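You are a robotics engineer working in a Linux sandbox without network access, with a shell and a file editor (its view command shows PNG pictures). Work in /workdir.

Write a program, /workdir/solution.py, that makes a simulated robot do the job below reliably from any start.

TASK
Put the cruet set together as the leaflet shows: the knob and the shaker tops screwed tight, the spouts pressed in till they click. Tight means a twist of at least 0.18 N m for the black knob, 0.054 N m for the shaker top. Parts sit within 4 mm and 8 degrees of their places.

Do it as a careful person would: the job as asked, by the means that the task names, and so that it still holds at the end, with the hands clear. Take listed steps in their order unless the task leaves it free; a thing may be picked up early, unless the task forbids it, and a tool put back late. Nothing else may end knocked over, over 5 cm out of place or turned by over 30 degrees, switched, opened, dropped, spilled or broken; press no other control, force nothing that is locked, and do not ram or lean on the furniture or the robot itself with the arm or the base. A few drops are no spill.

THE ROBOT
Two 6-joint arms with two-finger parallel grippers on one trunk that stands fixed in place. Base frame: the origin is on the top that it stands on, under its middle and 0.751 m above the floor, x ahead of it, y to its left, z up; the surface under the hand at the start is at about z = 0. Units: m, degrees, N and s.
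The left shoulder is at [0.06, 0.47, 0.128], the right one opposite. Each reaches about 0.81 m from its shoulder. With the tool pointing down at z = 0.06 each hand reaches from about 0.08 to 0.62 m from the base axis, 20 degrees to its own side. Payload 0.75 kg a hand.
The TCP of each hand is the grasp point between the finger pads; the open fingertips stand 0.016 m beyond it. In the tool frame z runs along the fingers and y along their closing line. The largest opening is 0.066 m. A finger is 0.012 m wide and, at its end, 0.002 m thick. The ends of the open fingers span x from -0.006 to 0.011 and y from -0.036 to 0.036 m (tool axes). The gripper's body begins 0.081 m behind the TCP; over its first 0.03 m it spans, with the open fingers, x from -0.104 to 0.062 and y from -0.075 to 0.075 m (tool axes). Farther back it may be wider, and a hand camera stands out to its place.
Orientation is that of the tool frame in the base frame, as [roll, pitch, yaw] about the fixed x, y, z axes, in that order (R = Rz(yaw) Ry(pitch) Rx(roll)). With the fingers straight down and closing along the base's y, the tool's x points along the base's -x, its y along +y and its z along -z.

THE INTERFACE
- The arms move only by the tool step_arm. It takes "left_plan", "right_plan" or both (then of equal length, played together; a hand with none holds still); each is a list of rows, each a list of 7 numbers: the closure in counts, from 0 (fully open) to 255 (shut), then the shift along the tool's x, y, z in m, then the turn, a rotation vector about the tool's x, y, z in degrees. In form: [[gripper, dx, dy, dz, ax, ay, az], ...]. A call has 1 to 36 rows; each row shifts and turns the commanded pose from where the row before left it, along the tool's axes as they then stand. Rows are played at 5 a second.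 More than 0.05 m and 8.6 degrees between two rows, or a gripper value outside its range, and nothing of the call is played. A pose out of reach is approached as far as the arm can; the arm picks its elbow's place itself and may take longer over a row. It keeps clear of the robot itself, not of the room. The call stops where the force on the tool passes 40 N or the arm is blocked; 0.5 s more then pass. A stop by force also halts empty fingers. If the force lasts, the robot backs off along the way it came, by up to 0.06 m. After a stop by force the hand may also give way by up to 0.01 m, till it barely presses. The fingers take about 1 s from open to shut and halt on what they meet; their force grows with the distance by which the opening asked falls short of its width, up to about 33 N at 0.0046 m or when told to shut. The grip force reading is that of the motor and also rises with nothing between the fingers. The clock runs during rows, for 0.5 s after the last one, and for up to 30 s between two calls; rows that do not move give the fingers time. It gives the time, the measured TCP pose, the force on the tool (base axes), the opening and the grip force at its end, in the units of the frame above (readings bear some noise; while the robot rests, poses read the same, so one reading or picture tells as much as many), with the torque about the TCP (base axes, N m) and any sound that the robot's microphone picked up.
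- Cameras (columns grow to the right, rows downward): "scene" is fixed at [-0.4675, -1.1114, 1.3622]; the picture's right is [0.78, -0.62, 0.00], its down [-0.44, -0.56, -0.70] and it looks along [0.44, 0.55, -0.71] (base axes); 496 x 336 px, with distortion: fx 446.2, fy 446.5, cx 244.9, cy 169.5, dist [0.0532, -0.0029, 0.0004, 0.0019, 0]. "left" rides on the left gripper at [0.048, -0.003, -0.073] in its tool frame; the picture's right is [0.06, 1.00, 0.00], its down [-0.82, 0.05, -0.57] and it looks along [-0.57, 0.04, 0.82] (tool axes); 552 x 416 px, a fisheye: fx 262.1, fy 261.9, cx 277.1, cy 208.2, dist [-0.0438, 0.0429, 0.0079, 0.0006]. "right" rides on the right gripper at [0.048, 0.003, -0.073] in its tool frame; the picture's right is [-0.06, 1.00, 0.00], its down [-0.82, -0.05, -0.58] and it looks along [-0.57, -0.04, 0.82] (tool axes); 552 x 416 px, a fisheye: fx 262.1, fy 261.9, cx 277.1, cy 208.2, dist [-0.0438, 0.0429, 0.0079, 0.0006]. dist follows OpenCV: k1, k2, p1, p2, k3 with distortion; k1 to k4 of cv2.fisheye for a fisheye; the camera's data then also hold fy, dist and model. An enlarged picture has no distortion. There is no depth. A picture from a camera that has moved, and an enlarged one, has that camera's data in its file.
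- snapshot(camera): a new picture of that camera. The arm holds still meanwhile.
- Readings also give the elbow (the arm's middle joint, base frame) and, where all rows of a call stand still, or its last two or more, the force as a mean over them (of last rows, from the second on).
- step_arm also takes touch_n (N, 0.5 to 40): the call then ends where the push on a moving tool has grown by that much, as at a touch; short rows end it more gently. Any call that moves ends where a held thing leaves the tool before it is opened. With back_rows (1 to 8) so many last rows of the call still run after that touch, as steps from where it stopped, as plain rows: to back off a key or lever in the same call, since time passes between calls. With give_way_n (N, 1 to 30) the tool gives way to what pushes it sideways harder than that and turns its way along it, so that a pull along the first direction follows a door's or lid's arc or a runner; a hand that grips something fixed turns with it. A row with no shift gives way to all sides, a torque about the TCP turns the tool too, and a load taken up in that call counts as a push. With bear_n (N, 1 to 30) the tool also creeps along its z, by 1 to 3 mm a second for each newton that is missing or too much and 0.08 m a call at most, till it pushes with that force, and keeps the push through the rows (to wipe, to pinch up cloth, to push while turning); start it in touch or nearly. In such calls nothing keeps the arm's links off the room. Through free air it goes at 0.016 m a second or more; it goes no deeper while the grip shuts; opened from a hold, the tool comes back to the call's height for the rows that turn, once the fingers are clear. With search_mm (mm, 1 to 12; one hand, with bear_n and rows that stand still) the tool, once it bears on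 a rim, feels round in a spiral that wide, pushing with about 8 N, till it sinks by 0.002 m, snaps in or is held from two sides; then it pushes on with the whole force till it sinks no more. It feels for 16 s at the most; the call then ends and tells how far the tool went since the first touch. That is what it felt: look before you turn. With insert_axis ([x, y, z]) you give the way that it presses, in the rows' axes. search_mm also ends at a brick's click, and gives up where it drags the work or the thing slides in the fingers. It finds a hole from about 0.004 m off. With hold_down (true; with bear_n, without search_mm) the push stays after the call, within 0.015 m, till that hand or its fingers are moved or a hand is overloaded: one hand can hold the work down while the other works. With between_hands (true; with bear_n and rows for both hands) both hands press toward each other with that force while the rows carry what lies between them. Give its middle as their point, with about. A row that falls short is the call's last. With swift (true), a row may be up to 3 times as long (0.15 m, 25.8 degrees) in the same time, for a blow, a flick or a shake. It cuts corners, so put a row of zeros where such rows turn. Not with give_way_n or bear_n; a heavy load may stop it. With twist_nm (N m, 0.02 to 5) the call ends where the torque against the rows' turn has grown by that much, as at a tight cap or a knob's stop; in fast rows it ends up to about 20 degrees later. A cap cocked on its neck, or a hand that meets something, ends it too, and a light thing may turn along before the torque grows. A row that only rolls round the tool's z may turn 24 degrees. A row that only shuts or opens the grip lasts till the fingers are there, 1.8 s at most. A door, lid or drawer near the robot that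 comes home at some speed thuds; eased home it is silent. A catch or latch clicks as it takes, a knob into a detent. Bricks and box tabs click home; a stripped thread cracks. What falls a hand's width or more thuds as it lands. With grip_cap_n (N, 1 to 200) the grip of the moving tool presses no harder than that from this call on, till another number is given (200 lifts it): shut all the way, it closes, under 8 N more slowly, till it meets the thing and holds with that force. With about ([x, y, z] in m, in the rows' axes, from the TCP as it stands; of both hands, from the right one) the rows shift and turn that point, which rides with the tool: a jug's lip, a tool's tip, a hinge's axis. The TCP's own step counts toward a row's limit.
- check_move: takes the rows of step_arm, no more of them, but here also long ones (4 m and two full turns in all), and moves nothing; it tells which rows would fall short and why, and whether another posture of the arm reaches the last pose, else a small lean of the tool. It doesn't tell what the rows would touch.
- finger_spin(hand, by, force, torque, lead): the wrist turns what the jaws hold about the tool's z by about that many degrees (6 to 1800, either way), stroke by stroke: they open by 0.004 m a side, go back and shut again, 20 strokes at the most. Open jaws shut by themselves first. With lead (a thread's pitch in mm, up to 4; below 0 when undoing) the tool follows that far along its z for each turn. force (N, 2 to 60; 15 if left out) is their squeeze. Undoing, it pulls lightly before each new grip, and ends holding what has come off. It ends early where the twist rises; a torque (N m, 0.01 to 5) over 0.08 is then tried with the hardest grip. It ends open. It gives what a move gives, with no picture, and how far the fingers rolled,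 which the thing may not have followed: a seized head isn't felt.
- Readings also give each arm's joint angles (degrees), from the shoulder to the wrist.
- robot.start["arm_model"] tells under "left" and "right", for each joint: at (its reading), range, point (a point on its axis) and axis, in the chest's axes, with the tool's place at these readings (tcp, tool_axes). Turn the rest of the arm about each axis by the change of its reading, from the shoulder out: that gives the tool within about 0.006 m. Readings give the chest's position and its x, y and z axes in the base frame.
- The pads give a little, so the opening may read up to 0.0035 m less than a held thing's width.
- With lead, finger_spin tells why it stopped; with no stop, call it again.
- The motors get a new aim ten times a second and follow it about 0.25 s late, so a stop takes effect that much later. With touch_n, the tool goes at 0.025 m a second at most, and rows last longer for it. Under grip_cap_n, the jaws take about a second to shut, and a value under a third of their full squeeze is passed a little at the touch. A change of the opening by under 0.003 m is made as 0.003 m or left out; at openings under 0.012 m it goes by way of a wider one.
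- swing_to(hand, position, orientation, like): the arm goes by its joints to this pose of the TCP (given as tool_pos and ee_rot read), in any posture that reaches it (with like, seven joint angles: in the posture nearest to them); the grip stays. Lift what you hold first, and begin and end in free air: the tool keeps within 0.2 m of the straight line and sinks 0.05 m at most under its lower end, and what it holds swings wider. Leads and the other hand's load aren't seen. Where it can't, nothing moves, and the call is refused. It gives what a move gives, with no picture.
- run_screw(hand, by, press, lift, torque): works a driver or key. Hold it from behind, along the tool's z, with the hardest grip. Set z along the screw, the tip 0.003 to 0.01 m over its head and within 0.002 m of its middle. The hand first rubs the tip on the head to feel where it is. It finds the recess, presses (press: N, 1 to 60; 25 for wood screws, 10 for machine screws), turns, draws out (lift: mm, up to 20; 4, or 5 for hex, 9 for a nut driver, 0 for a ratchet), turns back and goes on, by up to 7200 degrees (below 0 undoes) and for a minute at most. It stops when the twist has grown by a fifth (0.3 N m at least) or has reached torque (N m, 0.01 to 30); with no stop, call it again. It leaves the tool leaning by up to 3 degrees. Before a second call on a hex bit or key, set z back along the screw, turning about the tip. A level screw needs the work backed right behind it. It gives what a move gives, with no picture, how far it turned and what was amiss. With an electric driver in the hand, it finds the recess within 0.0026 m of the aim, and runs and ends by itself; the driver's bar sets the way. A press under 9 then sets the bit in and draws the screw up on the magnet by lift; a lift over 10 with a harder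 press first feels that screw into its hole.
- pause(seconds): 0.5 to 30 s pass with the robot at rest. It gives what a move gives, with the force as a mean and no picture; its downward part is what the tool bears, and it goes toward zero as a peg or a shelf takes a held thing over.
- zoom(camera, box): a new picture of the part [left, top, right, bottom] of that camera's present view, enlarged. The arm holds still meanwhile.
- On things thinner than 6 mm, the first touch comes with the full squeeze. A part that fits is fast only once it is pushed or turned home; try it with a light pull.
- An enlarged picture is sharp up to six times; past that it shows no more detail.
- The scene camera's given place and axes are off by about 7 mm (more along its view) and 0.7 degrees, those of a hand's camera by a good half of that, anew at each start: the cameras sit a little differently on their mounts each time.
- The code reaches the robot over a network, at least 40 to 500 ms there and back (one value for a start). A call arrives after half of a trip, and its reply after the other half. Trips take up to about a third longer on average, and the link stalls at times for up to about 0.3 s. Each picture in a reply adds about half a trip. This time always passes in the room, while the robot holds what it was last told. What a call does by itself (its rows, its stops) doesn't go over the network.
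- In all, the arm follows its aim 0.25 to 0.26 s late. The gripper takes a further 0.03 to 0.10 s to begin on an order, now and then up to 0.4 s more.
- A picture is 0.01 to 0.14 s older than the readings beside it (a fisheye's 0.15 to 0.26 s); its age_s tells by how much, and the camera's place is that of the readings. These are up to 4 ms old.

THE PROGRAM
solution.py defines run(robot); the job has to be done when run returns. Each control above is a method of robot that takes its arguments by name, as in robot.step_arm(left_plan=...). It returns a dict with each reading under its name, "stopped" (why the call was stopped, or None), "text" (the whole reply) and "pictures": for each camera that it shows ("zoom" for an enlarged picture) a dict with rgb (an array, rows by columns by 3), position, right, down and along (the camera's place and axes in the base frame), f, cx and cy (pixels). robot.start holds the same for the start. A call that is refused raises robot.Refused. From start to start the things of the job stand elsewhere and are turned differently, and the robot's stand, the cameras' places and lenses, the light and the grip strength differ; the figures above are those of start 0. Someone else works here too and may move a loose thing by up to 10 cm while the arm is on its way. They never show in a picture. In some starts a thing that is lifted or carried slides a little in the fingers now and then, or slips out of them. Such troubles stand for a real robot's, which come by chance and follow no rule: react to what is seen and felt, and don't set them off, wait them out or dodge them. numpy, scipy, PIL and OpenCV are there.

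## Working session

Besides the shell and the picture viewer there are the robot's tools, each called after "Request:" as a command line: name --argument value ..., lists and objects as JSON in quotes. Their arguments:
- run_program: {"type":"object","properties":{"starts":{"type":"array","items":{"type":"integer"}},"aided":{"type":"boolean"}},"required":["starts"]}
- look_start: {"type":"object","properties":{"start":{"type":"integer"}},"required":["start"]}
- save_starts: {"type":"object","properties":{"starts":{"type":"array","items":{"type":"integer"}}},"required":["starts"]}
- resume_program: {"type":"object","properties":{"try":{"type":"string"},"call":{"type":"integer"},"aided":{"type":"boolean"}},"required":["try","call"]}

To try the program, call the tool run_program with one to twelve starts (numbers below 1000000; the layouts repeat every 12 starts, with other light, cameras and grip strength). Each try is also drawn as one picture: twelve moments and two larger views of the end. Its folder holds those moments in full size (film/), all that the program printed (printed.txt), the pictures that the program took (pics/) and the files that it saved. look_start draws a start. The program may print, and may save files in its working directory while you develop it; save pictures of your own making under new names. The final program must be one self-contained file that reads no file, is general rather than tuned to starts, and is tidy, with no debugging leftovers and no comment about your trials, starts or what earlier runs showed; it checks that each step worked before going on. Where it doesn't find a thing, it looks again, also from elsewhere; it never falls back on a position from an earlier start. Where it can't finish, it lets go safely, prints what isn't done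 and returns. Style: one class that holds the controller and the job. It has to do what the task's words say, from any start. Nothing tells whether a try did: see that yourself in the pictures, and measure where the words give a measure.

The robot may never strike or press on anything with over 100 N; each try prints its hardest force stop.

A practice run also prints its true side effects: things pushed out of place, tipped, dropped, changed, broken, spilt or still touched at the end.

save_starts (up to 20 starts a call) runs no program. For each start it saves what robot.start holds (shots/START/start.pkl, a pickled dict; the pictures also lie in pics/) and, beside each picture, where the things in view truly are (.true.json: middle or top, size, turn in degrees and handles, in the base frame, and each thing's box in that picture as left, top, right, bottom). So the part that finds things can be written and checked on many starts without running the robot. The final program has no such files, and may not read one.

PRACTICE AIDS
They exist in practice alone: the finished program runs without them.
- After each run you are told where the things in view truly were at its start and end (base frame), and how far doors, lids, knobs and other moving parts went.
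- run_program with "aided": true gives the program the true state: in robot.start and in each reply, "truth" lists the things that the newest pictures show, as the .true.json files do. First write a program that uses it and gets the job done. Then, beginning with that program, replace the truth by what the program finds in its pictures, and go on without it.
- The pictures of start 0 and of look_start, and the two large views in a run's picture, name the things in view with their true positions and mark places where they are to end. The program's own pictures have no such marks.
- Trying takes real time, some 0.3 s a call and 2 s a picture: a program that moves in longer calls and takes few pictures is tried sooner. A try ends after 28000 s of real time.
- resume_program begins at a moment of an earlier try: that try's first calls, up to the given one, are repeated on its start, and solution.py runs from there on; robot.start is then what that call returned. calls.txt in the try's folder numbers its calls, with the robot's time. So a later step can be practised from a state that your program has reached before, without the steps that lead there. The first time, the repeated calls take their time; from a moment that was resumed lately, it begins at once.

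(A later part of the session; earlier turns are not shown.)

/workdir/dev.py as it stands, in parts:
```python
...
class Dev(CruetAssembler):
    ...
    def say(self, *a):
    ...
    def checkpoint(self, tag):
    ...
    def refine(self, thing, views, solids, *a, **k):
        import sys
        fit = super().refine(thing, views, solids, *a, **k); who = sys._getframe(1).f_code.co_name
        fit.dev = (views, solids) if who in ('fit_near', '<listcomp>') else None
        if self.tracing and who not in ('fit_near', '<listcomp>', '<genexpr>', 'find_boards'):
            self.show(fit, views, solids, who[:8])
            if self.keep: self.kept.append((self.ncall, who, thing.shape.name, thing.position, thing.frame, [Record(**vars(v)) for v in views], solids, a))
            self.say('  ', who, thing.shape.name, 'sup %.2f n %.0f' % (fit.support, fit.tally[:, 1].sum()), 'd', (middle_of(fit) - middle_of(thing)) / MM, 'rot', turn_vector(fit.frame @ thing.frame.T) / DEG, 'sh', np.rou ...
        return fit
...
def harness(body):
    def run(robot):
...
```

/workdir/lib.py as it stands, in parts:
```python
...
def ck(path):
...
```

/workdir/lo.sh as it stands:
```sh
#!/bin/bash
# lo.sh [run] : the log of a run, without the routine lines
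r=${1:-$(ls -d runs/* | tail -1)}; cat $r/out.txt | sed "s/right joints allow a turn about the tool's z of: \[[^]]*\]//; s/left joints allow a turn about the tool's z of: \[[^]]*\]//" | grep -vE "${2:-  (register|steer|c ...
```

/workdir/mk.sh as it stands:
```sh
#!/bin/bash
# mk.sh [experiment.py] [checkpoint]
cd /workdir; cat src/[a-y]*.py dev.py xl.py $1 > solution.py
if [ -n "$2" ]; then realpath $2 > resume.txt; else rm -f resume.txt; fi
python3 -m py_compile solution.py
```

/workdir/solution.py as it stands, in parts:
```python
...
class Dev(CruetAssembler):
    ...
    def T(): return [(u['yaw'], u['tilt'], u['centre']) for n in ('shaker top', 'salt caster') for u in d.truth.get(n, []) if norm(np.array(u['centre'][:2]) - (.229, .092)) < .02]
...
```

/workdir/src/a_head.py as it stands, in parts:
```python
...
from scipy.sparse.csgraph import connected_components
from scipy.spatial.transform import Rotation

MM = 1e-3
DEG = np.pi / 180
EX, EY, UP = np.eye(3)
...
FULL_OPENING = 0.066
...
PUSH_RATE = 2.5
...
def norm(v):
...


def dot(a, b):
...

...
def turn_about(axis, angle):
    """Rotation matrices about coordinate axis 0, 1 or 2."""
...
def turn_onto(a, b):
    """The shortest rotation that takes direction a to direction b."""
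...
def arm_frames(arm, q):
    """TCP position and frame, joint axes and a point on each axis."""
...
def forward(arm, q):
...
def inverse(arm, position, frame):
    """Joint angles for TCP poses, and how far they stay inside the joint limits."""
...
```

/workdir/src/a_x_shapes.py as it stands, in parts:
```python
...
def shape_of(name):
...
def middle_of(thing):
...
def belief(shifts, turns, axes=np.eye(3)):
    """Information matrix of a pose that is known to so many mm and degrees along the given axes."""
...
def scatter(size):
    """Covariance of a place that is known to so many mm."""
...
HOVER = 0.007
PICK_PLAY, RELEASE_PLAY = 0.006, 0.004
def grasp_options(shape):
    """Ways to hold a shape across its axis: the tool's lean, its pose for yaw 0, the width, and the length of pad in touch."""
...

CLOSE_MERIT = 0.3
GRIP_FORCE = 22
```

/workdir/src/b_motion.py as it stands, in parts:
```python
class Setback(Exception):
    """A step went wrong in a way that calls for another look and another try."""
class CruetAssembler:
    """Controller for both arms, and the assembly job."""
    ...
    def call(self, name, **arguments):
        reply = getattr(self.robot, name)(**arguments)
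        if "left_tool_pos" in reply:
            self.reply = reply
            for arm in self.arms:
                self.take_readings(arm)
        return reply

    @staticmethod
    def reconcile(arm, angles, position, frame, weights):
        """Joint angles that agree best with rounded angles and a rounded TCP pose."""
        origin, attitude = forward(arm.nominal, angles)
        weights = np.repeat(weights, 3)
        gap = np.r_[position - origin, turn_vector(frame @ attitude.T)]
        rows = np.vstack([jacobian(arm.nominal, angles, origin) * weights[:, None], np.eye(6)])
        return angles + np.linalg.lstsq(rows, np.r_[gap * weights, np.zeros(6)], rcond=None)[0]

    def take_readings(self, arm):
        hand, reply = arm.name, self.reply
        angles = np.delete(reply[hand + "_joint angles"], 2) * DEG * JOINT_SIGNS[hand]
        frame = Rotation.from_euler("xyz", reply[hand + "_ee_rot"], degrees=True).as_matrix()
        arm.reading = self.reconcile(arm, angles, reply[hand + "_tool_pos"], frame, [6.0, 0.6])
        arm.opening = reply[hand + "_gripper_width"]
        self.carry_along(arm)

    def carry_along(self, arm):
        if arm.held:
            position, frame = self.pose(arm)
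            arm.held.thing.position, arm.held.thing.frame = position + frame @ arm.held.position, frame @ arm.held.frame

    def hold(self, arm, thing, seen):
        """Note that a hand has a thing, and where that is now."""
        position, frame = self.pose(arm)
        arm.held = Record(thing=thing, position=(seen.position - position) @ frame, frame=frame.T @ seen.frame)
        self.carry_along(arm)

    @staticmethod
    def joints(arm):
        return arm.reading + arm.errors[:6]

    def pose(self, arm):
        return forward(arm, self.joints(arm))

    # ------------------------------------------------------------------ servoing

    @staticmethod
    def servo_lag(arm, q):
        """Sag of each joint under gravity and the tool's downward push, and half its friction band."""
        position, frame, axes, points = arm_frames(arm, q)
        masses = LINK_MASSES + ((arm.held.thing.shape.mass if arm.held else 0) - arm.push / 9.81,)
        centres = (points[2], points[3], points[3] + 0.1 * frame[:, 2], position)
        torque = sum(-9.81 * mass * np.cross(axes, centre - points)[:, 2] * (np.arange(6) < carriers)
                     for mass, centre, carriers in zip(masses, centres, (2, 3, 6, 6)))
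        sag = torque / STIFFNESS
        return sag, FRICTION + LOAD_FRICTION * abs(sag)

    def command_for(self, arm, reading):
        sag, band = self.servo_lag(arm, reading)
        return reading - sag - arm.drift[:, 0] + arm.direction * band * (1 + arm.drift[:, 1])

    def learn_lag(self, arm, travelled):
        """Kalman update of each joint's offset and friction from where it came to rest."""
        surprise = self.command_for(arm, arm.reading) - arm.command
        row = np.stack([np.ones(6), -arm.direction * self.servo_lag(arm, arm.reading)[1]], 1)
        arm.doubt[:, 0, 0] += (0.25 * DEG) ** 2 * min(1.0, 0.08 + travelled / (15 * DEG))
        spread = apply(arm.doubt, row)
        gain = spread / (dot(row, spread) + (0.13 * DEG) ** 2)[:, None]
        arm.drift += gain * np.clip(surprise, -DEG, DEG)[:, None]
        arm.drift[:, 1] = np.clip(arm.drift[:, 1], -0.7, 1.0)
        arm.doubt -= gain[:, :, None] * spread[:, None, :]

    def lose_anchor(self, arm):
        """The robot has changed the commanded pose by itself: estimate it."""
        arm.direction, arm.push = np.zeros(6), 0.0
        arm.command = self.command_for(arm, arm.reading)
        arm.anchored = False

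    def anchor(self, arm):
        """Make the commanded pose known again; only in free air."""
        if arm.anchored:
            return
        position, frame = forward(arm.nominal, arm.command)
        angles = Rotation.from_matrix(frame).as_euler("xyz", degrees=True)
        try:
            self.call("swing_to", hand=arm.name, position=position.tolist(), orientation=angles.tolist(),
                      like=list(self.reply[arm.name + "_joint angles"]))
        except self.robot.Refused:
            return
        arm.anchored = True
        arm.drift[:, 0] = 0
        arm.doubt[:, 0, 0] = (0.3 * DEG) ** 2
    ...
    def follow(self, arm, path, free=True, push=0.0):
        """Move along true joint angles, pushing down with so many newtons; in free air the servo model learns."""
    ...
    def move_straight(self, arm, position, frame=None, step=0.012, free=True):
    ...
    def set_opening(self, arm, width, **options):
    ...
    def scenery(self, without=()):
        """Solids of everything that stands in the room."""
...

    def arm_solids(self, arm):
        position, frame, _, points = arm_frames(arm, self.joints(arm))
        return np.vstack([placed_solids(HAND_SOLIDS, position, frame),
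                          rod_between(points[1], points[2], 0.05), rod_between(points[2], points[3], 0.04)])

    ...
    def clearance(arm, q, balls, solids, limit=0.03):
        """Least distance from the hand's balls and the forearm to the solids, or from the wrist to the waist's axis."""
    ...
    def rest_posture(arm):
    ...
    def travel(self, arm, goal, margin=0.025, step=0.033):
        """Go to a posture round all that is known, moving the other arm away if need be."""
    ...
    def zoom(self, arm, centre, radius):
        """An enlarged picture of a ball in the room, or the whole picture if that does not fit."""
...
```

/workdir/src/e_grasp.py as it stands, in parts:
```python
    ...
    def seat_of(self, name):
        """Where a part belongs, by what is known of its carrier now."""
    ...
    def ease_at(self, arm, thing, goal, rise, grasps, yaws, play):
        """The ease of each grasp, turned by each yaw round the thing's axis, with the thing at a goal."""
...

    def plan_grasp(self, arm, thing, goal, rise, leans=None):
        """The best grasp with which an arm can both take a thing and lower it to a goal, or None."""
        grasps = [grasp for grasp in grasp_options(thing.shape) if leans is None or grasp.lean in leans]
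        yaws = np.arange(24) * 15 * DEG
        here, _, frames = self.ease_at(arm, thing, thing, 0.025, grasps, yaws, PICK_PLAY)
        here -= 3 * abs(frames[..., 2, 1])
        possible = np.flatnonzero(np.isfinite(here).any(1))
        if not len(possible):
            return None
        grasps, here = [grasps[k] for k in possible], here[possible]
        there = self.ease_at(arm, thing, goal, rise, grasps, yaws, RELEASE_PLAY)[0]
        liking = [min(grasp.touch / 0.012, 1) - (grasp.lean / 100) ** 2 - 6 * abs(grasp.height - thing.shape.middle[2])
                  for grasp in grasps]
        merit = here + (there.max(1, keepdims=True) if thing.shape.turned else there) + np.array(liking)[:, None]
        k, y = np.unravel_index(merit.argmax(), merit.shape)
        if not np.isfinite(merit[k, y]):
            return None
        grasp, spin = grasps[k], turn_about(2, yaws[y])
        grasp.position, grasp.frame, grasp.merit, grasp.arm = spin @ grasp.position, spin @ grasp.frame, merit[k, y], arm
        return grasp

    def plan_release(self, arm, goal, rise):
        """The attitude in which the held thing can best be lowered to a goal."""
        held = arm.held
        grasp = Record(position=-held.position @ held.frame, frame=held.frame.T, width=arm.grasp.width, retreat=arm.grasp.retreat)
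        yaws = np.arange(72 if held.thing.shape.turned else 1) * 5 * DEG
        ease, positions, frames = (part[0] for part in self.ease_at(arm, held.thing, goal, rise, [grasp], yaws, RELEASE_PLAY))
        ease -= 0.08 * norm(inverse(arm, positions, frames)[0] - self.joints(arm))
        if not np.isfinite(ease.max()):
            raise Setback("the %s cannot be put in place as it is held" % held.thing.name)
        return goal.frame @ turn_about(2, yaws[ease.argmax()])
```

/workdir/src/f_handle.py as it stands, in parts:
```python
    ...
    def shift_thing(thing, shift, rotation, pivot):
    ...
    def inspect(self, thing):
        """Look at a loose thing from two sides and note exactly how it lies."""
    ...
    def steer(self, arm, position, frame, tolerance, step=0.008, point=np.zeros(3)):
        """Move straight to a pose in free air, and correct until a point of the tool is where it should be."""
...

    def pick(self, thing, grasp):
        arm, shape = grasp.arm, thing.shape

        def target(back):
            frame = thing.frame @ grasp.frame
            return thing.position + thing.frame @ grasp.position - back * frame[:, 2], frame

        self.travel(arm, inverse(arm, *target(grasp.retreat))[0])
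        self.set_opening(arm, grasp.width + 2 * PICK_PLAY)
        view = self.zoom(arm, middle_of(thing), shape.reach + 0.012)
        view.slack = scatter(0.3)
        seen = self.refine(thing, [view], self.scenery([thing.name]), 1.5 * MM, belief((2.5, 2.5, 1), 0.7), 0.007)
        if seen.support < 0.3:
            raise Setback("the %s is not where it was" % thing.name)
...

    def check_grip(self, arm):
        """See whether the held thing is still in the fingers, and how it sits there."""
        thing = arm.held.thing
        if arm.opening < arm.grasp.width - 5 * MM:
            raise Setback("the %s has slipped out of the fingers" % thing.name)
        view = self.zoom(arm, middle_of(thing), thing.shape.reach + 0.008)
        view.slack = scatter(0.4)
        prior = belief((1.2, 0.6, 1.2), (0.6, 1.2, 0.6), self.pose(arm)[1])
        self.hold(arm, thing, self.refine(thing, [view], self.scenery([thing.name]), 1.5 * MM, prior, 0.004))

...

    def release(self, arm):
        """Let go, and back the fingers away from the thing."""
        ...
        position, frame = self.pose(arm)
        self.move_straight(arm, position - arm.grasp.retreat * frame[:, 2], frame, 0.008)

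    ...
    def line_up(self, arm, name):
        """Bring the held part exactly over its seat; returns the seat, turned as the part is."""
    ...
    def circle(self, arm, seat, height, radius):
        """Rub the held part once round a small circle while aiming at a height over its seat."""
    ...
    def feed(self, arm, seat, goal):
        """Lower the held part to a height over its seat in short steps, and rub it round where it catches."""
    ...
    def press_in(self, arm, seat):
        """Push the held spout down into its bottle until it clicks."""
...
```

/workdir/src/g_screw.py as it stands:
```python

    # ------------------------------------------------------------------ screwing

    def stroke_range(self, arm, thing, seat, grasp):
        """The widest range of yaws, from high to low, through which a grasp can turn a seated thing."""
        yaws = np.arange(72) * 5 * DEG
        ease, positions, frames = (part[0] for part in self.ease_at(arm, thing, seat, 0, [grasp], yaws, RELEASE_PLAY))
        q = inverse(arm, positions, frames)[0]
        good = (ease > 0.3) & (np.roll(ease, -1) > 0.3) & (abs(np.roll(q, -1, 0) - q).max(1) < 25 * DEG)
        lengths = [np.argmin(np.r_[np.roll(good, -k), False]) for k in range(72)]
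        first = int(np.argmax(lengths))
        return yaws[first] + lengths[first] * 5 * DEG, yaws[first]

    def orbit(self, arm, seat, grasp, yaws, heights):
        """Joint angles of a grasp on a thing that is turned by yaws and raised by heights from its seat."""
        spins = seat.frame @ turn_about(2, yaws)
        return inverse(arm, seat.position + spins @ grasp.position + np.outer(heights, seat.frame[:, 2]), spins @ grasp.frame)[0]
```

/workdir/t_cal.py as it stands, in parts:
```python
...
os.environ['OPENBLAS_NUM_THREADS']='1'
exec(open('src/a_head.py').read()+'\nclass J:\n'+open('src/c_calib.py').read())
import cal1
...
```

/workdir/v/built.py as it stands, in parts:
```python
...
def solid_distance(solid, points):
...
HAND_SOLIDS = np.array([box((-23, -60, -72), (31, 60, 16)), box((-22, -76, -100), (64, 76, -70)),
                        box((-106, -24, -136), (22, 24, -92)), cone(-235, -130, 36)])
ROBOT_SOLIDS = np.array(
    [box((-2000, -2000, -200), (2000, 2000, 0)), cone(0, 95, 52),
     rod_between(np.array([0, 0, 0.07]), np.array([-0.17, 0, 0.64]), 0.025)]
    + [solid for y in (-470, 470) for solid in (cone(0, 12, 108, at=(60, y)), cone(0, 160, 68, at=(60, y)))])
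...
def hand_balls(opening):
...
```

```bash
cd /workdir
python3 - <<'E'
p='src/e_grasp.py'; s=open(p).read()
a=s.index('    def plan_grasp'); b=s.index('    def plan_release')
s=s[:a]+'''    def rank_grasps(self, arm, thing, goal=None, rise=0.0, take=True):
        """Grasps with which an arm can take a thing where it is, or lower it to a goal, or both; the best first."""
        grasps, yaws = grasp_options(thing.shape), np.arange(24) * 15 * DEG
        merit = np.zeros((len(grasps), len(yaws)))
        if take:
            merit, _, frames = self.ease_at(arm, thing, thing, 0.025, grasps, yaws, PICK_PLAY)
            merit -= 3 * abs(frames[..., 2, 1])
            possible = np.flatnonzero(np.isfinite(merit).any(1))
            grasps, merit = [grasps[k] for k in possible], merit[possible]
        if goal and grasps:
            there = self.ease_at(arm, thing, goal, rise, grasps, yaws, RELEASE_PLAY)[0]
            merit += there.max(1, keepdims=True) if thing.shape.turned else there
        for grasp, row in zip(grasps, merit):
            liking = min(grasp.touch / 0.012, 1) - (grasp.lean / 100) ** 2 - 6 * abs(grasp.height - thing.shape.middle[2])
            grasp.arm, grasp.merit = arm, row.max() + liking
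        ranked = [spun(grasp, yaws[row.argmax()]) for grasp, row in zip(grasps, merit) if np.isfinite(grasp.merit)]
        return sorted(ranked, key=lambda grasp: -grasp.merit)

    @staticmethod
    def present_grasp(arm):
        """The grasp as the held thing really sits in it."""
        return Record(**{**vars(arm.grasp), "position": -arm.held.position @ arm.held.frame, "frame": arm.held.frame.T})

    def plan_handover(self, thing, first, seconds):
        """A grasp for the other hand that fits beside the first one, and a pose in the air for passing the thing; or None."""
        giver, pairs = swept_balls(first, RELEASE_PLAY), []
        for second in seconds:
            taker, yaws = swept_balls(second, PICK_PLAY), np.arange(12) * 30 * DEG + np.arctan2(*first.frame[1::-1, 1])
            gaps = [(cdist(giver[:, :3], taker[:, :3] @ spin.T) - giver[:, 3:] - taker[:, 3]).min()
                    for spin in turn_about(2, yaws - np.arctan2(*second.frame[1::-1, 1]))]
            pairs += [(second.merit + 100 * min(gap, 0.012), spun(second, yaw - np.arctan2(*second.frame[1::-1, 1])))
                      for gap, yaw in zip(gaps, yaws) if gap > 0.005]
        places = self.random.uniform((0.17, -0.2, 0.14), (0.42, 0.2, 0.33), (3000, 3))
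        frames, solids = Rotation.random(3000, random_state=self.random).as_matrix(), self.scenery([thing.name])
        for _, second in sorted(pairs, key=lambda pair: -pair[0])[:12]:
            postures, merit = [], -2 * places[:, 2]
            for grasp in (first, second):
                tools = frames @ grasp.frame
                back = np.array([0, grasp.retreat + STANDOFF])[:, None, None] * tools[:, :, 2]
                q, slack = inverse(grasp.arm, places + frames @ grasp.position - back, np.array([tools] * 2))
                merit = merit + np.where(slack.min(0) > 6 * DEG, np.minimum(slack.min(0), 25 * DEG), -np.inf)
                postures.append(q)
            for k in np.argsort(-merit)[:min(np.isfinite(merit).sum(), 30)]:
                links = [self.arm_solids(grasp.arm, q[0, k])[len(HAND_SOLIDS):] for grasp, q in zip((first, second), postures)]
                if all(self.clearance(grasp.arm, q[:, k], hand_balls(FULL_OPENING), np.vstack([solids, other])).min() > 0.025
                       for grasp, q, other in zip((first, second), postures, links[::-1])):
                    return Record(grasp=second, posture=postures[0][0, k])
        return None

'''+s[b:]
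s=s.replace('''        held = arm.held
        grasp = Record(position=-held.position @ held.frame, frame=held.frame.T, width=arm.grasp.width, retreat=arm.grasp.retreat)
''','''        held, grasp = arm.held, self.present_grasp(arm)
''')
open(p,'w').write(s)

p='src/a_x_shapes.py'; s=open(p).read()
s=s.replace('''CLOSE_MERIT = 0.3''','''def spun(grasp, yaw):
    """A grasp turned round the thing's axis."""
    spin = turn_about(2, yaw)
    return Record(**{**vars(grasp), "position": spin @ grasp.position, "frame": spin @ grasp.frame})


def swept_balls(grasp, play):
    """Balls, in the thing's frame, of a hand that shuts on it or opens and backs away."""
    balls = np.vstack([hand_balls(grasp.width)] + [hand_balls(grasp.width + 2 * play) - [0, 0, back, 0] for back in (0, 0.015, 0.04)])
    balls[:, :3] = grasp.position + balls[:, :3] @ grasp.frame.T
    return balls


# How high a screwed part sits before its thread takes it, how far it surely turns freely, the twist at which it counts as
# tight (with a margin for the wrist's friction), over how many readings that is averaged, and the tool's leans for it.
THREADS = {"knob": Record(start=0.007, free_turn=1500 * DEG, twist=0.33, readings=1, leans=(0,)),
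           "top": Record(start=0.0065, free_turn=620 * DEG, twist=0.1, readings=5, leans=(-30, -15, 15, 30))}
STANDOFF = 0.03
CLOSE_MERIT = 0.3''')
s=s.replace("GRIP_FORCE = 22","GRIP_FORCE, HARD_GRIP = 22, 200")
open(p,'w').write(s)

p='src/a_head.py'; s=open(p).read()
s=s.replace("from scipy.spatial.transform","from scipy.spatial.distance import cdist\nfrom scipy.spatial.transform")
open(p,'w').write(s)

p='src/b_motion.py'; s=open(p).read()
s=s.replace('''    def arm_solids(self, arm):
        position, frame, _, points = arm_frames(arm, self.joints(arm))''','''    def arm_solids(self, arm, q=None):
        position, frame, _, points = arm_frames(arm, self.joints(arm) if q is None else q)''')
open(p,'w').write(s)

p='src/f_handle.py'; s=open(p).read()
a=s.index('    def pick('); b=s.index('    def check_grip')
s=s[:a]+'''    @staticmethod
    def grasp_pose(thing, grasp, back=0.0):
        frame = thing.frame @ grasp.frame
        return thing.position + thing.frame @ grasp.position - back * frame[:, 2], frame

    def look_again(self, arm, thing, prior, span):
        """Correct a thing's pose by one enlarged picture from the hand that is at it."""
        view = self.zoom(arm, middle_of(thing), thing.shape.reach + 0.01)
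        view.slack = scatter(0.35)
        seen = self.refine(thing, [view], self.scenery([thing.name]), 1.5 * MM, prior, span)
        if seen.support < 0.3:
            raise Setback("the %s is not where it was" % thing.name)
        thing.position, thing.frame = seen.position, seen.frame

    def reach_for(self, thing, grasp, back, prior):
        """Bring the open fingers round a thing, from some way back."""
        arm = grasp.arm
        self.travel(arm, inverse(arm, *self.grasp_pose(thing, grasp, back))[0])
        self.set_opening(arm, grasp.width + 2 * PICK_PLAY)
        self.look_again(arm, thing, prior, 0.007)
        self.steer(arm, *self.grasp_pose(thing, grasp, 0.7 * grasp.retreat), 1.5 * MM)
        self.steer(arm, *self.grasp_pose(thing, grasp), 1.6 * MM)

    def grip(self, thing, grasp, force):
        """Shut the fingers; that centres the thing between them."""
        arm = grasp.arm
        self.set_opening(arm, 0, grip_cap_n=force)
        if not -4.5 * MM < arm.opening - grasp.width < 2.5 * MM or arm.opening < 2 * MM:
            raise Setback("the %s was not gripped properly" % thing.name)
        position, frame = self.pose(arm)
        contact, across = thing.position + grasp.height * thing.frame[:, 2], frame[:, 1]
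        axis = thing.frame[:, 2] - across * (thing.frame[:, 2] @ across)
        self.shift_thing(thing, across * ((position - contact) @ across), turn_onto(thing.frame[:, 2], axis), contact)
        arm.grasp = grasp
        self.hold(arm, thing, thing)

    def pick(self, thing, grasp):
        arm = grasp.arm
        self.reach_for(thing, grasp, grasp.retreat, belief((2.5, 2.5, 1), 0.7))
        self.grip(thing, grasp, GRIP_FORCE if thing.shape.turned else HARD_GRIP)
        self.move_straight(arm, self.pose(arm)[0] + 0.025 * UP, step=0.008)
        self.check_grip(arm)

    def hand_over(self, giver, seconds):
        """Pass the held thing to the other hand, which takes it with one of the given grasps."""
        thing = giver.held.thing
        plan = self.plan_handover(thing, self.present_grasp(giver), seconds)
        if plan is None:
            raise Setback("the %s cannot be passed to the other hand" % thing.name)
        self.travel(giver, plan.posture, step=0.026)
        self.check_grip(giver)
        self.reach_for(thing, plan.grasp, plan.grasp.retreat + STANDOFF, belief(2.5, 0.7))
        self.grip(thing, plan.grasp, GRIP_FORCE)
        self.release(giver, STANDOFF)
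        self.travel(giver, self.rest_posture(giver))
        self.check_grip(giver.other)

    def fetch(self, thing, goal, rise):
        """Get a thing into a hand that can lower it to a goal, by way of the other hand if need be; returns that arm."""
        direct = sorted((grasp for arm in self.arms for grasp in self.rank_grasps(arm, thing, goal, rise)[:1]),
                        key=lambda grasp: -grasp.merit)
        if thing.shape.turned and not (direct and direct[0].merit > 0.6):
            for giver in sorted(self.arms, key=lambda arm: norm(thing.position - arm.shoulder)):
                seconds = self.rank_grasps(giver.other, thing, goal, rise, take=False)[:24]
                for first in self.rank_grasps(giver, thing)[:8]:
                    if self.plan_handover(thing, first, seconds):
                        self.pick(thing, first)
                        self.hand_over(giver, seconds)
                        return giver.other
        if not direct:
            raise Setback("no way to grip the %s" % thing.name)
        self.pick(thing, direct[0])
        return direct[0].arm

'''+s[b:]
a=s.index('    def check_grip'); b=s.index('    @staticmethod\n    def tool_for')
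s=s[:a]+'''    def check_grip(self, arm):
        """See whether the held thing is still in the fingers, and how it sits there."""
        thing = arm.held.thing
        if arm.opening < arm.grasp.width - 5 * MM:
            raise Setback("the %s has slipped out of the fingers" % thing.name)
        self.look_again(arm, thing, belief((1.2, 0.6, 1.2), (0.6, 1.2, 0.6), self.pose(arm)[1]), 0.004)
        self.hold(arm, thing, thing)

'''+s[b:]
s=s.replace('''    def release(self, arm):''','''    def release(self, arm, standoff=0.0):''').replace("position - arm.grasp.retreat * frame[:, 2], frame, 0.008)","position - (arm.grasp.retreat + standoff) * frame[:, 2], frame, 0.008)")
open(p,'w').write(s)
open('src/g_screw.py','w').write('''
    # ------------------------------------------------------------------ screwing

    def stroke_room(self, part, grasp):
        """For clockwise yaws in steps of 5 degrees: how far a grasp can go on turning a part from there."""
        yaws = -np.arange(72) * 5 * DEG
        close = Record(**{**vars(grasp), "retreat": 0.002})
        ease, positions, frames = (row[0] for row in self.ease_at(grasp.arm, part, part, 0, [close], yaws, RELEASE_PLAY))
        q = inverse(grasp.arm, positions, frames)[0]
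        good = (np.minimum(ease, np.roll(ease, -1)) > 0.3) & (abs(np.roll(q, -1, 0) - q).max(1) < 25 * DEG)
        return yaws, np.array([np.argmin(np.r_[np.roll(good, -k), False]) for k in range(72)]) * 5 * DEG

    def plan_strokes(self, part):
        """The grasp, at the start of its stroke, that turns a part farthest."""
        plans = []
        for arm, grasp in itertools.product(self.arms, grasp_options(part.shape)):
            if grasp.lean in THREADS[part.shape.name].leans and grasp.touch >= 0.009 and grasp.height > 0.006:
                grasp.arm = arm
                yaws, room = self.stroke_room(part, grasp)
                entry = self.ease_at(arm, part, part, 0, [grasp], yaws, PICK_PLAY)[0][0]
                grasp.stroke = room.max()
                grasp.entry = np.argmax(np.where(np.isfinite(entry), room, -1))
                grasp.merit = min(room[grasp.entry], 300 * DEG) + 40 * min(grasp.touch, 0.012)
                plans.append(spun(grasp, yaws[grasp.entry]) if np.isfinite(entry.max()) else None)
                if plans[-1]:
                    plans[-1].stroke = room[grasp.entry]
        best = max(filter(None, plans), key=lambda grasp: grasp.merit, default=None)
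        if best is None or best.stroke < 40 * DEG:
            raise Setback("no room to turn the %s" % part.name)
        return best

    def orbit(self, arm, axis, angle, **options):
        """Swing the hand round an upright axis through a point, clockwise for a negative angle."""
        count = int(abs(angle) / (8 * DEG)) + 1
        spins = turn_about(2, angle * np.arange(1, count + 1) / count)
        arm.aim = [(axis + spin @ (arm.aim[0] - axis), spin @ arm.aim[1]) for spin in spins]
        path = inverse(arm, *map(np.array, zip(*arm.aim)))[0]
        arm.aim = arm.aim[-1]
        self.follow(arm, path, **options)

    def twist(self, arm):
        """The torque with which the wrist turns the tool clockwise."""
        return -np.dot(self.reply[arm.name + "_ft_torque"], self.pose(arm)[1][:, 2])

    def tighten(self, arm, axis, stroke, push):
        """Turn in short steps while pressing down, so that what is below cannot turn along; returns the angle and whether it is tight."""
        thread, twists, turned = THREADS[arm.held.thing.shape.name], [0.0], 0.0
        self.follow(arm, [inverse(arm, *arm.aim)[0]] * int(push / PUSH_RATE), free=False, push=push)
        while turned < stroke - 4 * DEG and np.sum(twists[-thread.readings:]) < thread.readings * thread.twist:
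            step = min((22 if twists[-1] < 0.08 else 10) * DEG, stroke - turned)
            self.orbit(arm, axis, -step, free=False, push=push)
            twists.append(-self.twist(arm) * -1)
            turned += step
        return turned, np.sum(twists[-thread.readings:]) >= thread.readings * thread.twist

    def screw_tight(self, part, turned):
        """Turn a part that sits on its thread stroke by stroke until it is tight."""
        thread, push = THREADS[part.shape.name], 12
        part.frame = np.eye(3)
        grasp = self.plan_strokes(part)
        arm = grasp.arm
        self.reach_for(part, grasp, grasp.retreat, belief(2, 0.2))
        while True:
            self.grip(part, grasp, HARD_GRIP)
            axis, arm.aim = part.position, self.pose(arm)
            angle, tight = np.clip(thread.free_turn - turned, 0, grasp.stroke), False
            if angle:
                self.orbit(arm, axis, -angle, free=False, push=3)
            if angle < grasp.stroke - 15 * DEG:
                more, tight = self.tighten(arm, axis, grasp.stroke - angle, push)
                angle += more
            turned += angle
            self.follow(arm, [inverse(arm, *arm.aim)[0]] * 3, free=False)
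            if tight or turned > thread.free_turn + 1300 * DEG:
                break
            push = min(push + 3 * (turned > thread.free_turn + 450 * DEG), 21)
            arm.held, part.frame = None, np.eye(3)
            part.position = np.r_[axis[:2], part.position[2]]
            self.set_opening(arm, grasp.width + 2 * RELEASE_PLAY)
            self.orbit(arm, axis, angle)
            self.look_again(arm, part, belief(1.5, 0.1), 0.004)
            self.steer(arm, *self.grasp_pose(part, grasp), 1.5 * MM)
        self.release(arm)
        if not tight:
            raise Setback("the %s does not get tight" % part.name)

    def start_thread(self, arm, seat):
        """Set the held part on its thread and give it a first turn; returns the angle."""
        part = arm.held.thing
        start = THREADS[part.shape.name].start
        self.feed(arm, seat, start)
        self.circle(arm, seat, start - 2.5 * MM, MM)
        axis, arm.aim = part.position, self.pose(arm)
        upright = Record(name=part.name, shape=part.shape, position=axis, frame=seat.frame)
        angle = max(self.stroke_room(upright, self.present_grasp(arm))[1][0] - 5 * DEG, 0)
        if angle:
            self.orbit(arm, axis, -angle, free=False, push=3)
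            self.follow(arm, [inverse(arm, *arm.aim)[0]], free=False)
        self.release(arm)
        return angle
''')
open('xl.py','w').write('''
def put(d, name, goal=0.0):
    t = d.things[name]; d.say('=====', name); d.inspect(t); seat = d.seat_of(name)
    arm = d.fetch(t, seat, seat.depth + HOVER); d.checkpoint(name[:3] + name[-1] + '_held'); rest(d, arm, name)
def rest(d, arm, name):
    t = d.things[name]; seat = d.line_up(arm, name)
    if t.shape.name in THREADS:
        a = d.start_thread(arm, seat); d.say('first turn', a / DEG); d.screw_tight(t, a)
    else:
        d.feed(arm, seat, 0)
        if t.shape.name == 'spout': d.press_in(arm, seat)
        d.release(arm)
    s = d.seat_of(name); t.position, t.frame = s.position, s.frame; d.fitted.append(name); d.checkpoint(name[:3] + name[-1] + '_done')
def add(d, name, c):
    d.things[name] = Record(name=name, shape=shape_of(name), position=np.array(c) - shape_of(name).middle, frame=np.eye(3))
''')
p='dev.py'; s=open(p).read()
s=s.replace("        import sys\n        fit = super().refine(thing, views, solids, *a, **k); who = sys._getframe(1).f_code.co_name\n","        import sys\n        fit = super().refine(thing, views, solids, *a, **k); who = sys._getframe(1).f_code.co_name\n        if who == 'look_again': who = sys._getframe(2).f_code.co_name\n")
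s+='''
def logged_twist(self, arm):
    r = CruetAssembler.twist(self, arm); self.twists = getattr(self, 'twists', []) + [r]; return r
def logged_tighten(self, arm, axis, stroke, push):
    self.twists = []; r = CruetAssembler.tighten(self, arm, axis, stroke, push); t = arm.held.thing
    self.say('  tighten push', push, 'turned %.0f' % (r[0] / DEG), r[1], np.array(self.twists), 'off', (t.position - axis) / MM, 'F', self.reply[arm.name + '_ft_force']); return r
def logged_plan_strokes(self, part):
    g = CruetAssembler.plan_strokes(self, part); self.say('  strokes', g.arm.name, 'lean', g.lean, 'h %.0f touch %.0f stroke %.0f' % (g.height / MM, g.touch / MM, g.stroke / DEG)); return g
def logged_plan_handover(self, thing, first, seconds):
    p = CruetAssembler.plan_handover(self, thing, first, seconds)
    self.say('  handover', first.arm.name, first.lean, 'h %.0f' % (first.height / MM), '->', p and (p.grasp.lean, round(p.grasp.height / MM), forward(first.arm, p.posture)[0])); return p
Dev.twist, Dev.tighten, Dev.plan_strokes, Dev.plan_handover = logged_twist, logged_tighten, logged_plan_strokes, logged_plan_handover
'''
open(p,'w').write(s)
E
sed -i 's/twists.append(-self.twist(arm) \* -1)/twists.append(self.twist(arm))/' src/g_screw.py
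sed -i 's/(register|steer|check_grip|pick) }/(register|steer|check_gr|check_grip|reach_for|sight_in|lower) }/' lo.sh
cat > x4.py <<'E'
def body(d):
    for n in ('sugar', 'top 1', 'top 2'): put(d, n)
run = harness(body)
E
./mk.sh x4.py runs/029_start0/ck_0532_pepr_done.pkl
```

```text
(no output)
```

Request:
resume_program --try "029_start0" --call 532

```text
start 0: the program ran to its end; ended at 983 s after 8 calls; force stops 0; side effects: none; picture: runs/032_start0/film.png
truly, at the start (base frame, m): cruet stand middle [0.282, 0.007, 0.091], turned -92.0 degrees; holed rack middle [0.376, 0.29, 0.036], turned -90.0 degrees; wooden stem middle [0.274, 0.39, 0.058], turned -90.0 degrees; white collar middle [0.269, 0.325, 0.015], turned -90.0 degrees; oil bottle middle [0.419, -0.165, 0.064], turned 56.0 degrees; vinegar bottle middle [0.437, -0.453, 0.022], turned -177.0 degrees; salt caster middle [0.339, -0.18, 0.044], turned -75.0 degrees; pepper caster middle [0.324, -0.256, 0.044], turned 153.0 degrees; sugar caster middle [0.12, -0.344, 0.018], turned -87.0 degrees; mustard pot middle [0.49, -0.246, 0.018], turned -88.0 degrees; blue liner middle [0.257, 0.211, 0.037], turned 113.0 degrees; mustard lid middle [0.205, 0.168, 0.018], turned -93.0 degrees; mustard dipper middle [0.219, -0.34, 0.05], turned -90.0 degrees; black knob middle [0.269, 0.26, 0.027], turned -90.0 degrees; pouring spout middle [0.285, -0.339, 0.022], turned -114.0 degrees; pouring spout middle [0.251, -0.241, 0.022], turned 102.0 degrees
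truly, at the end (base frame, m): cruet stand middle [0.26, 0.011, 0.091], turned -95.0 degrees; holed rack middle [0.26, 0.01, 0.04], turned -95.0 degrees; wooden stem middle [0.272, 0.009, 0.113], turned 153.0 degrees; white collar middle [0.272, 0.009, 0.166], turned -79.0 degrees; oil bottle middle [0.298, 0.078, 0.068], turned -5.0 degrees; vinegar bottle middle [0.289, -0.064, 0.068], turned -151.0 degrees; salt caster middle [0.23, 0.092, 0.048], turned -14.0 degrees; pepper caster middle [0.224, 0.04, 0.048], turned 47.0 degrees; sugar caster middle [0.12, -0.344, 0.018], turned -87.0 degrees; mustard pot middle [0.49, -0.246, 0.018], turned -88.0 degrees; blue liner middle [0.257, 0.211, 0.037], turned 114.0 degrees; mustard lid middle [0.205, 0.168, 0.018], turned -93.0 degrees; mustard dipper middle [0.219, -0.34, 0.05], turned -90.0 degrees; black knob middle [0.272, 0.009, 0.188], turned -134.0 degrees; pouring spout middle [0.298, 0.078, 0.134], turned -139.0 degrees; pouring spout middle [0.289, -0.064, 0.134], turned -39.0 degrees
```

```bash
cd /workdir && ./lo.sh
```

```text
[532 970s cpu0] ===== sugar
[536 978s cpu1]    inspect sugar merit 0.63 sup 0.78 tint 0.66 d [-1.24  0.18 -0.71] tilt 90.1
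[536 978s cpu2]   handover right 105 h 33 -> (-30, 46, array([0.43, 0.01, 0.19]))
[536 978s cpu2] pick sugar right lean 105 h 33 touch 13 merit 0.73 z [-0.26 -0.01 -0.97]
[540 983s cpu2] STOP step_arm None | right hand out of reach, approached as far as the arm can: row 1 (row 1: the arm would meet the robot's body; short by 0.007 m and 1.0 degrees)  [ -25.04   21.64  
[540 983s cpu2] 
    ~~~~~~~~~~~~^^^^^^^^^^
  File "solution.py", line 1754, in pick
    self.reach_for(thing, grasp, grasp.retreat, belief((2.5, 2.5, 1), 0.7))
    ~~~~~~~~~~~~~~^^^^^^^^^^^^^^^^^^^^^^^^^^^^^^^^^^^^^^^^^^^^^^^^^^^^^^^^^
  File "solution.py", line 1736, in reach_for
    self.steer(arm, *self.grasp_pose(thing, grasp, 0.7 * grasp.retreat), 1.5 * MM)
    ~~~~~~~~~~^^^^^^^^^^^^^^^^^^^^^^^^^^^^^^^^^^^^^^^^^^^^^^^^^^^^^^^^^^^^^^^^^^^^
  File "solution.py", line 2142, in steer
    n = self.ncall; super().steer(arm, position, frame, *a, **k); self.say('  steer', self.ncall - n, (self.pose(arm)[0] - position) / MM)
                    ~~~~~~~~~~~~~^^^^^^^^^^^^^^^^^^^^^^^^^^^^^^^
  File "solution.py", line 1711, in steer
    self.move_straight(arm, position, frame, step)
    ~~~~~~~~~~~~~~~~~~^^^^^^^^^^^^^^^^^^^^^^^^^^^^
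  File "solution.py", line 795, in move_straight
    self.follow(arm, self.straight_path(arm, position, frame, step), free)
    ~~~~~~~~~~~^^^^^^^^^^^^^^^^^^^^^^^^^^^^^^^^^^^^^^^^^^^^^^^^^^^^^^^^^^^
  File "solution.py", line 778, in follow
    raise Setback("the %s arm was stopped: %s" % (arm.name, self.reply["stopped"]))
<run_path>.Setback: the right arm was stopped: None

ck_0540_end.pkl 
```

```bash
cd /workdir && grep STOP runs/032_start0/out.txt | cut -c150-; python3 - <<'E'
from lib import *
j=ck('runs/032_start0/ck_0540_end.pkl'); R=j.arms[1]; p,F=j.pose(R); print(p,F[:,2],F[:,0],R.errors[:6]/DEG, forward(R.nominal,R.reading)[0])
b=hand_balls(R.opening); c=p+b[:,:3]@F.T
for s in ROBOT_SOLIDS[1:]:
    d=solid_distance(s,c)-b[:,3]; k=d.argmin(); print(s[:3],s[14:],'%.0f'%(d[k]/MM),b[k]/MM,c[k]/MM)
_,_,_,P=arm_frames(R,j.joints(R)); print(P[1:4])
E
```

```text
ort by 0.007 m and 1.0 degrees) right joints allow a turn about the tool's z of: [30.0, -30.0] [ -25.04   21.64  118.73  -75.27   86.7  -106.21] [  48.88  -25.21  148.41   10.11   66.82 -140.58]
[ 0.13 -0.34  0.07] [-0.25 -0.02 -0.97] [ 0.97  0.06 -0.25] [-0.22 -0.8  -0.05  0.46  1.06  0.74] [ 0.13 -0.34  0.07]
[0.   0.   0.05] [0.05 0.05 0.05] 247 [-14. -69. -78.   8.] [ 128.85 -272.91  145.69]
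[-0.09  0.    0.35] [0.3  0.03 0.03] 276 [-14. -69. -78.   8.] [ 128.85 -272.91  145.69]
[ 0.06 -0.47  0.01] [0.01 0.11 0.11] 41 [ 7.42 25.45 14.5   1.4 ] [ 132.14 -367.37   50.81]
[ 0.06 -0.47  0.08] [0.08 0.07 0.07] 22 [-14.  69. -78.   8.] [ 137.58 -410.63  145.74]
[0.06 0.47 0.01] [0.01 0.11 0.11] 644 [ 14. -69. -78.   8.] [ 155.88 -271.2   138.6 ]
[0.06 0.47 0.08] [0.08 0.07 0.07] 670 [-14. -69. -78.   8.] [ 128.85 -272.91  145.69]
[[ 0.06 -0.47  0.13]
 [ 0.01 -0.53  0.42]
 [ 0.18 -0.34  0.26]]
```

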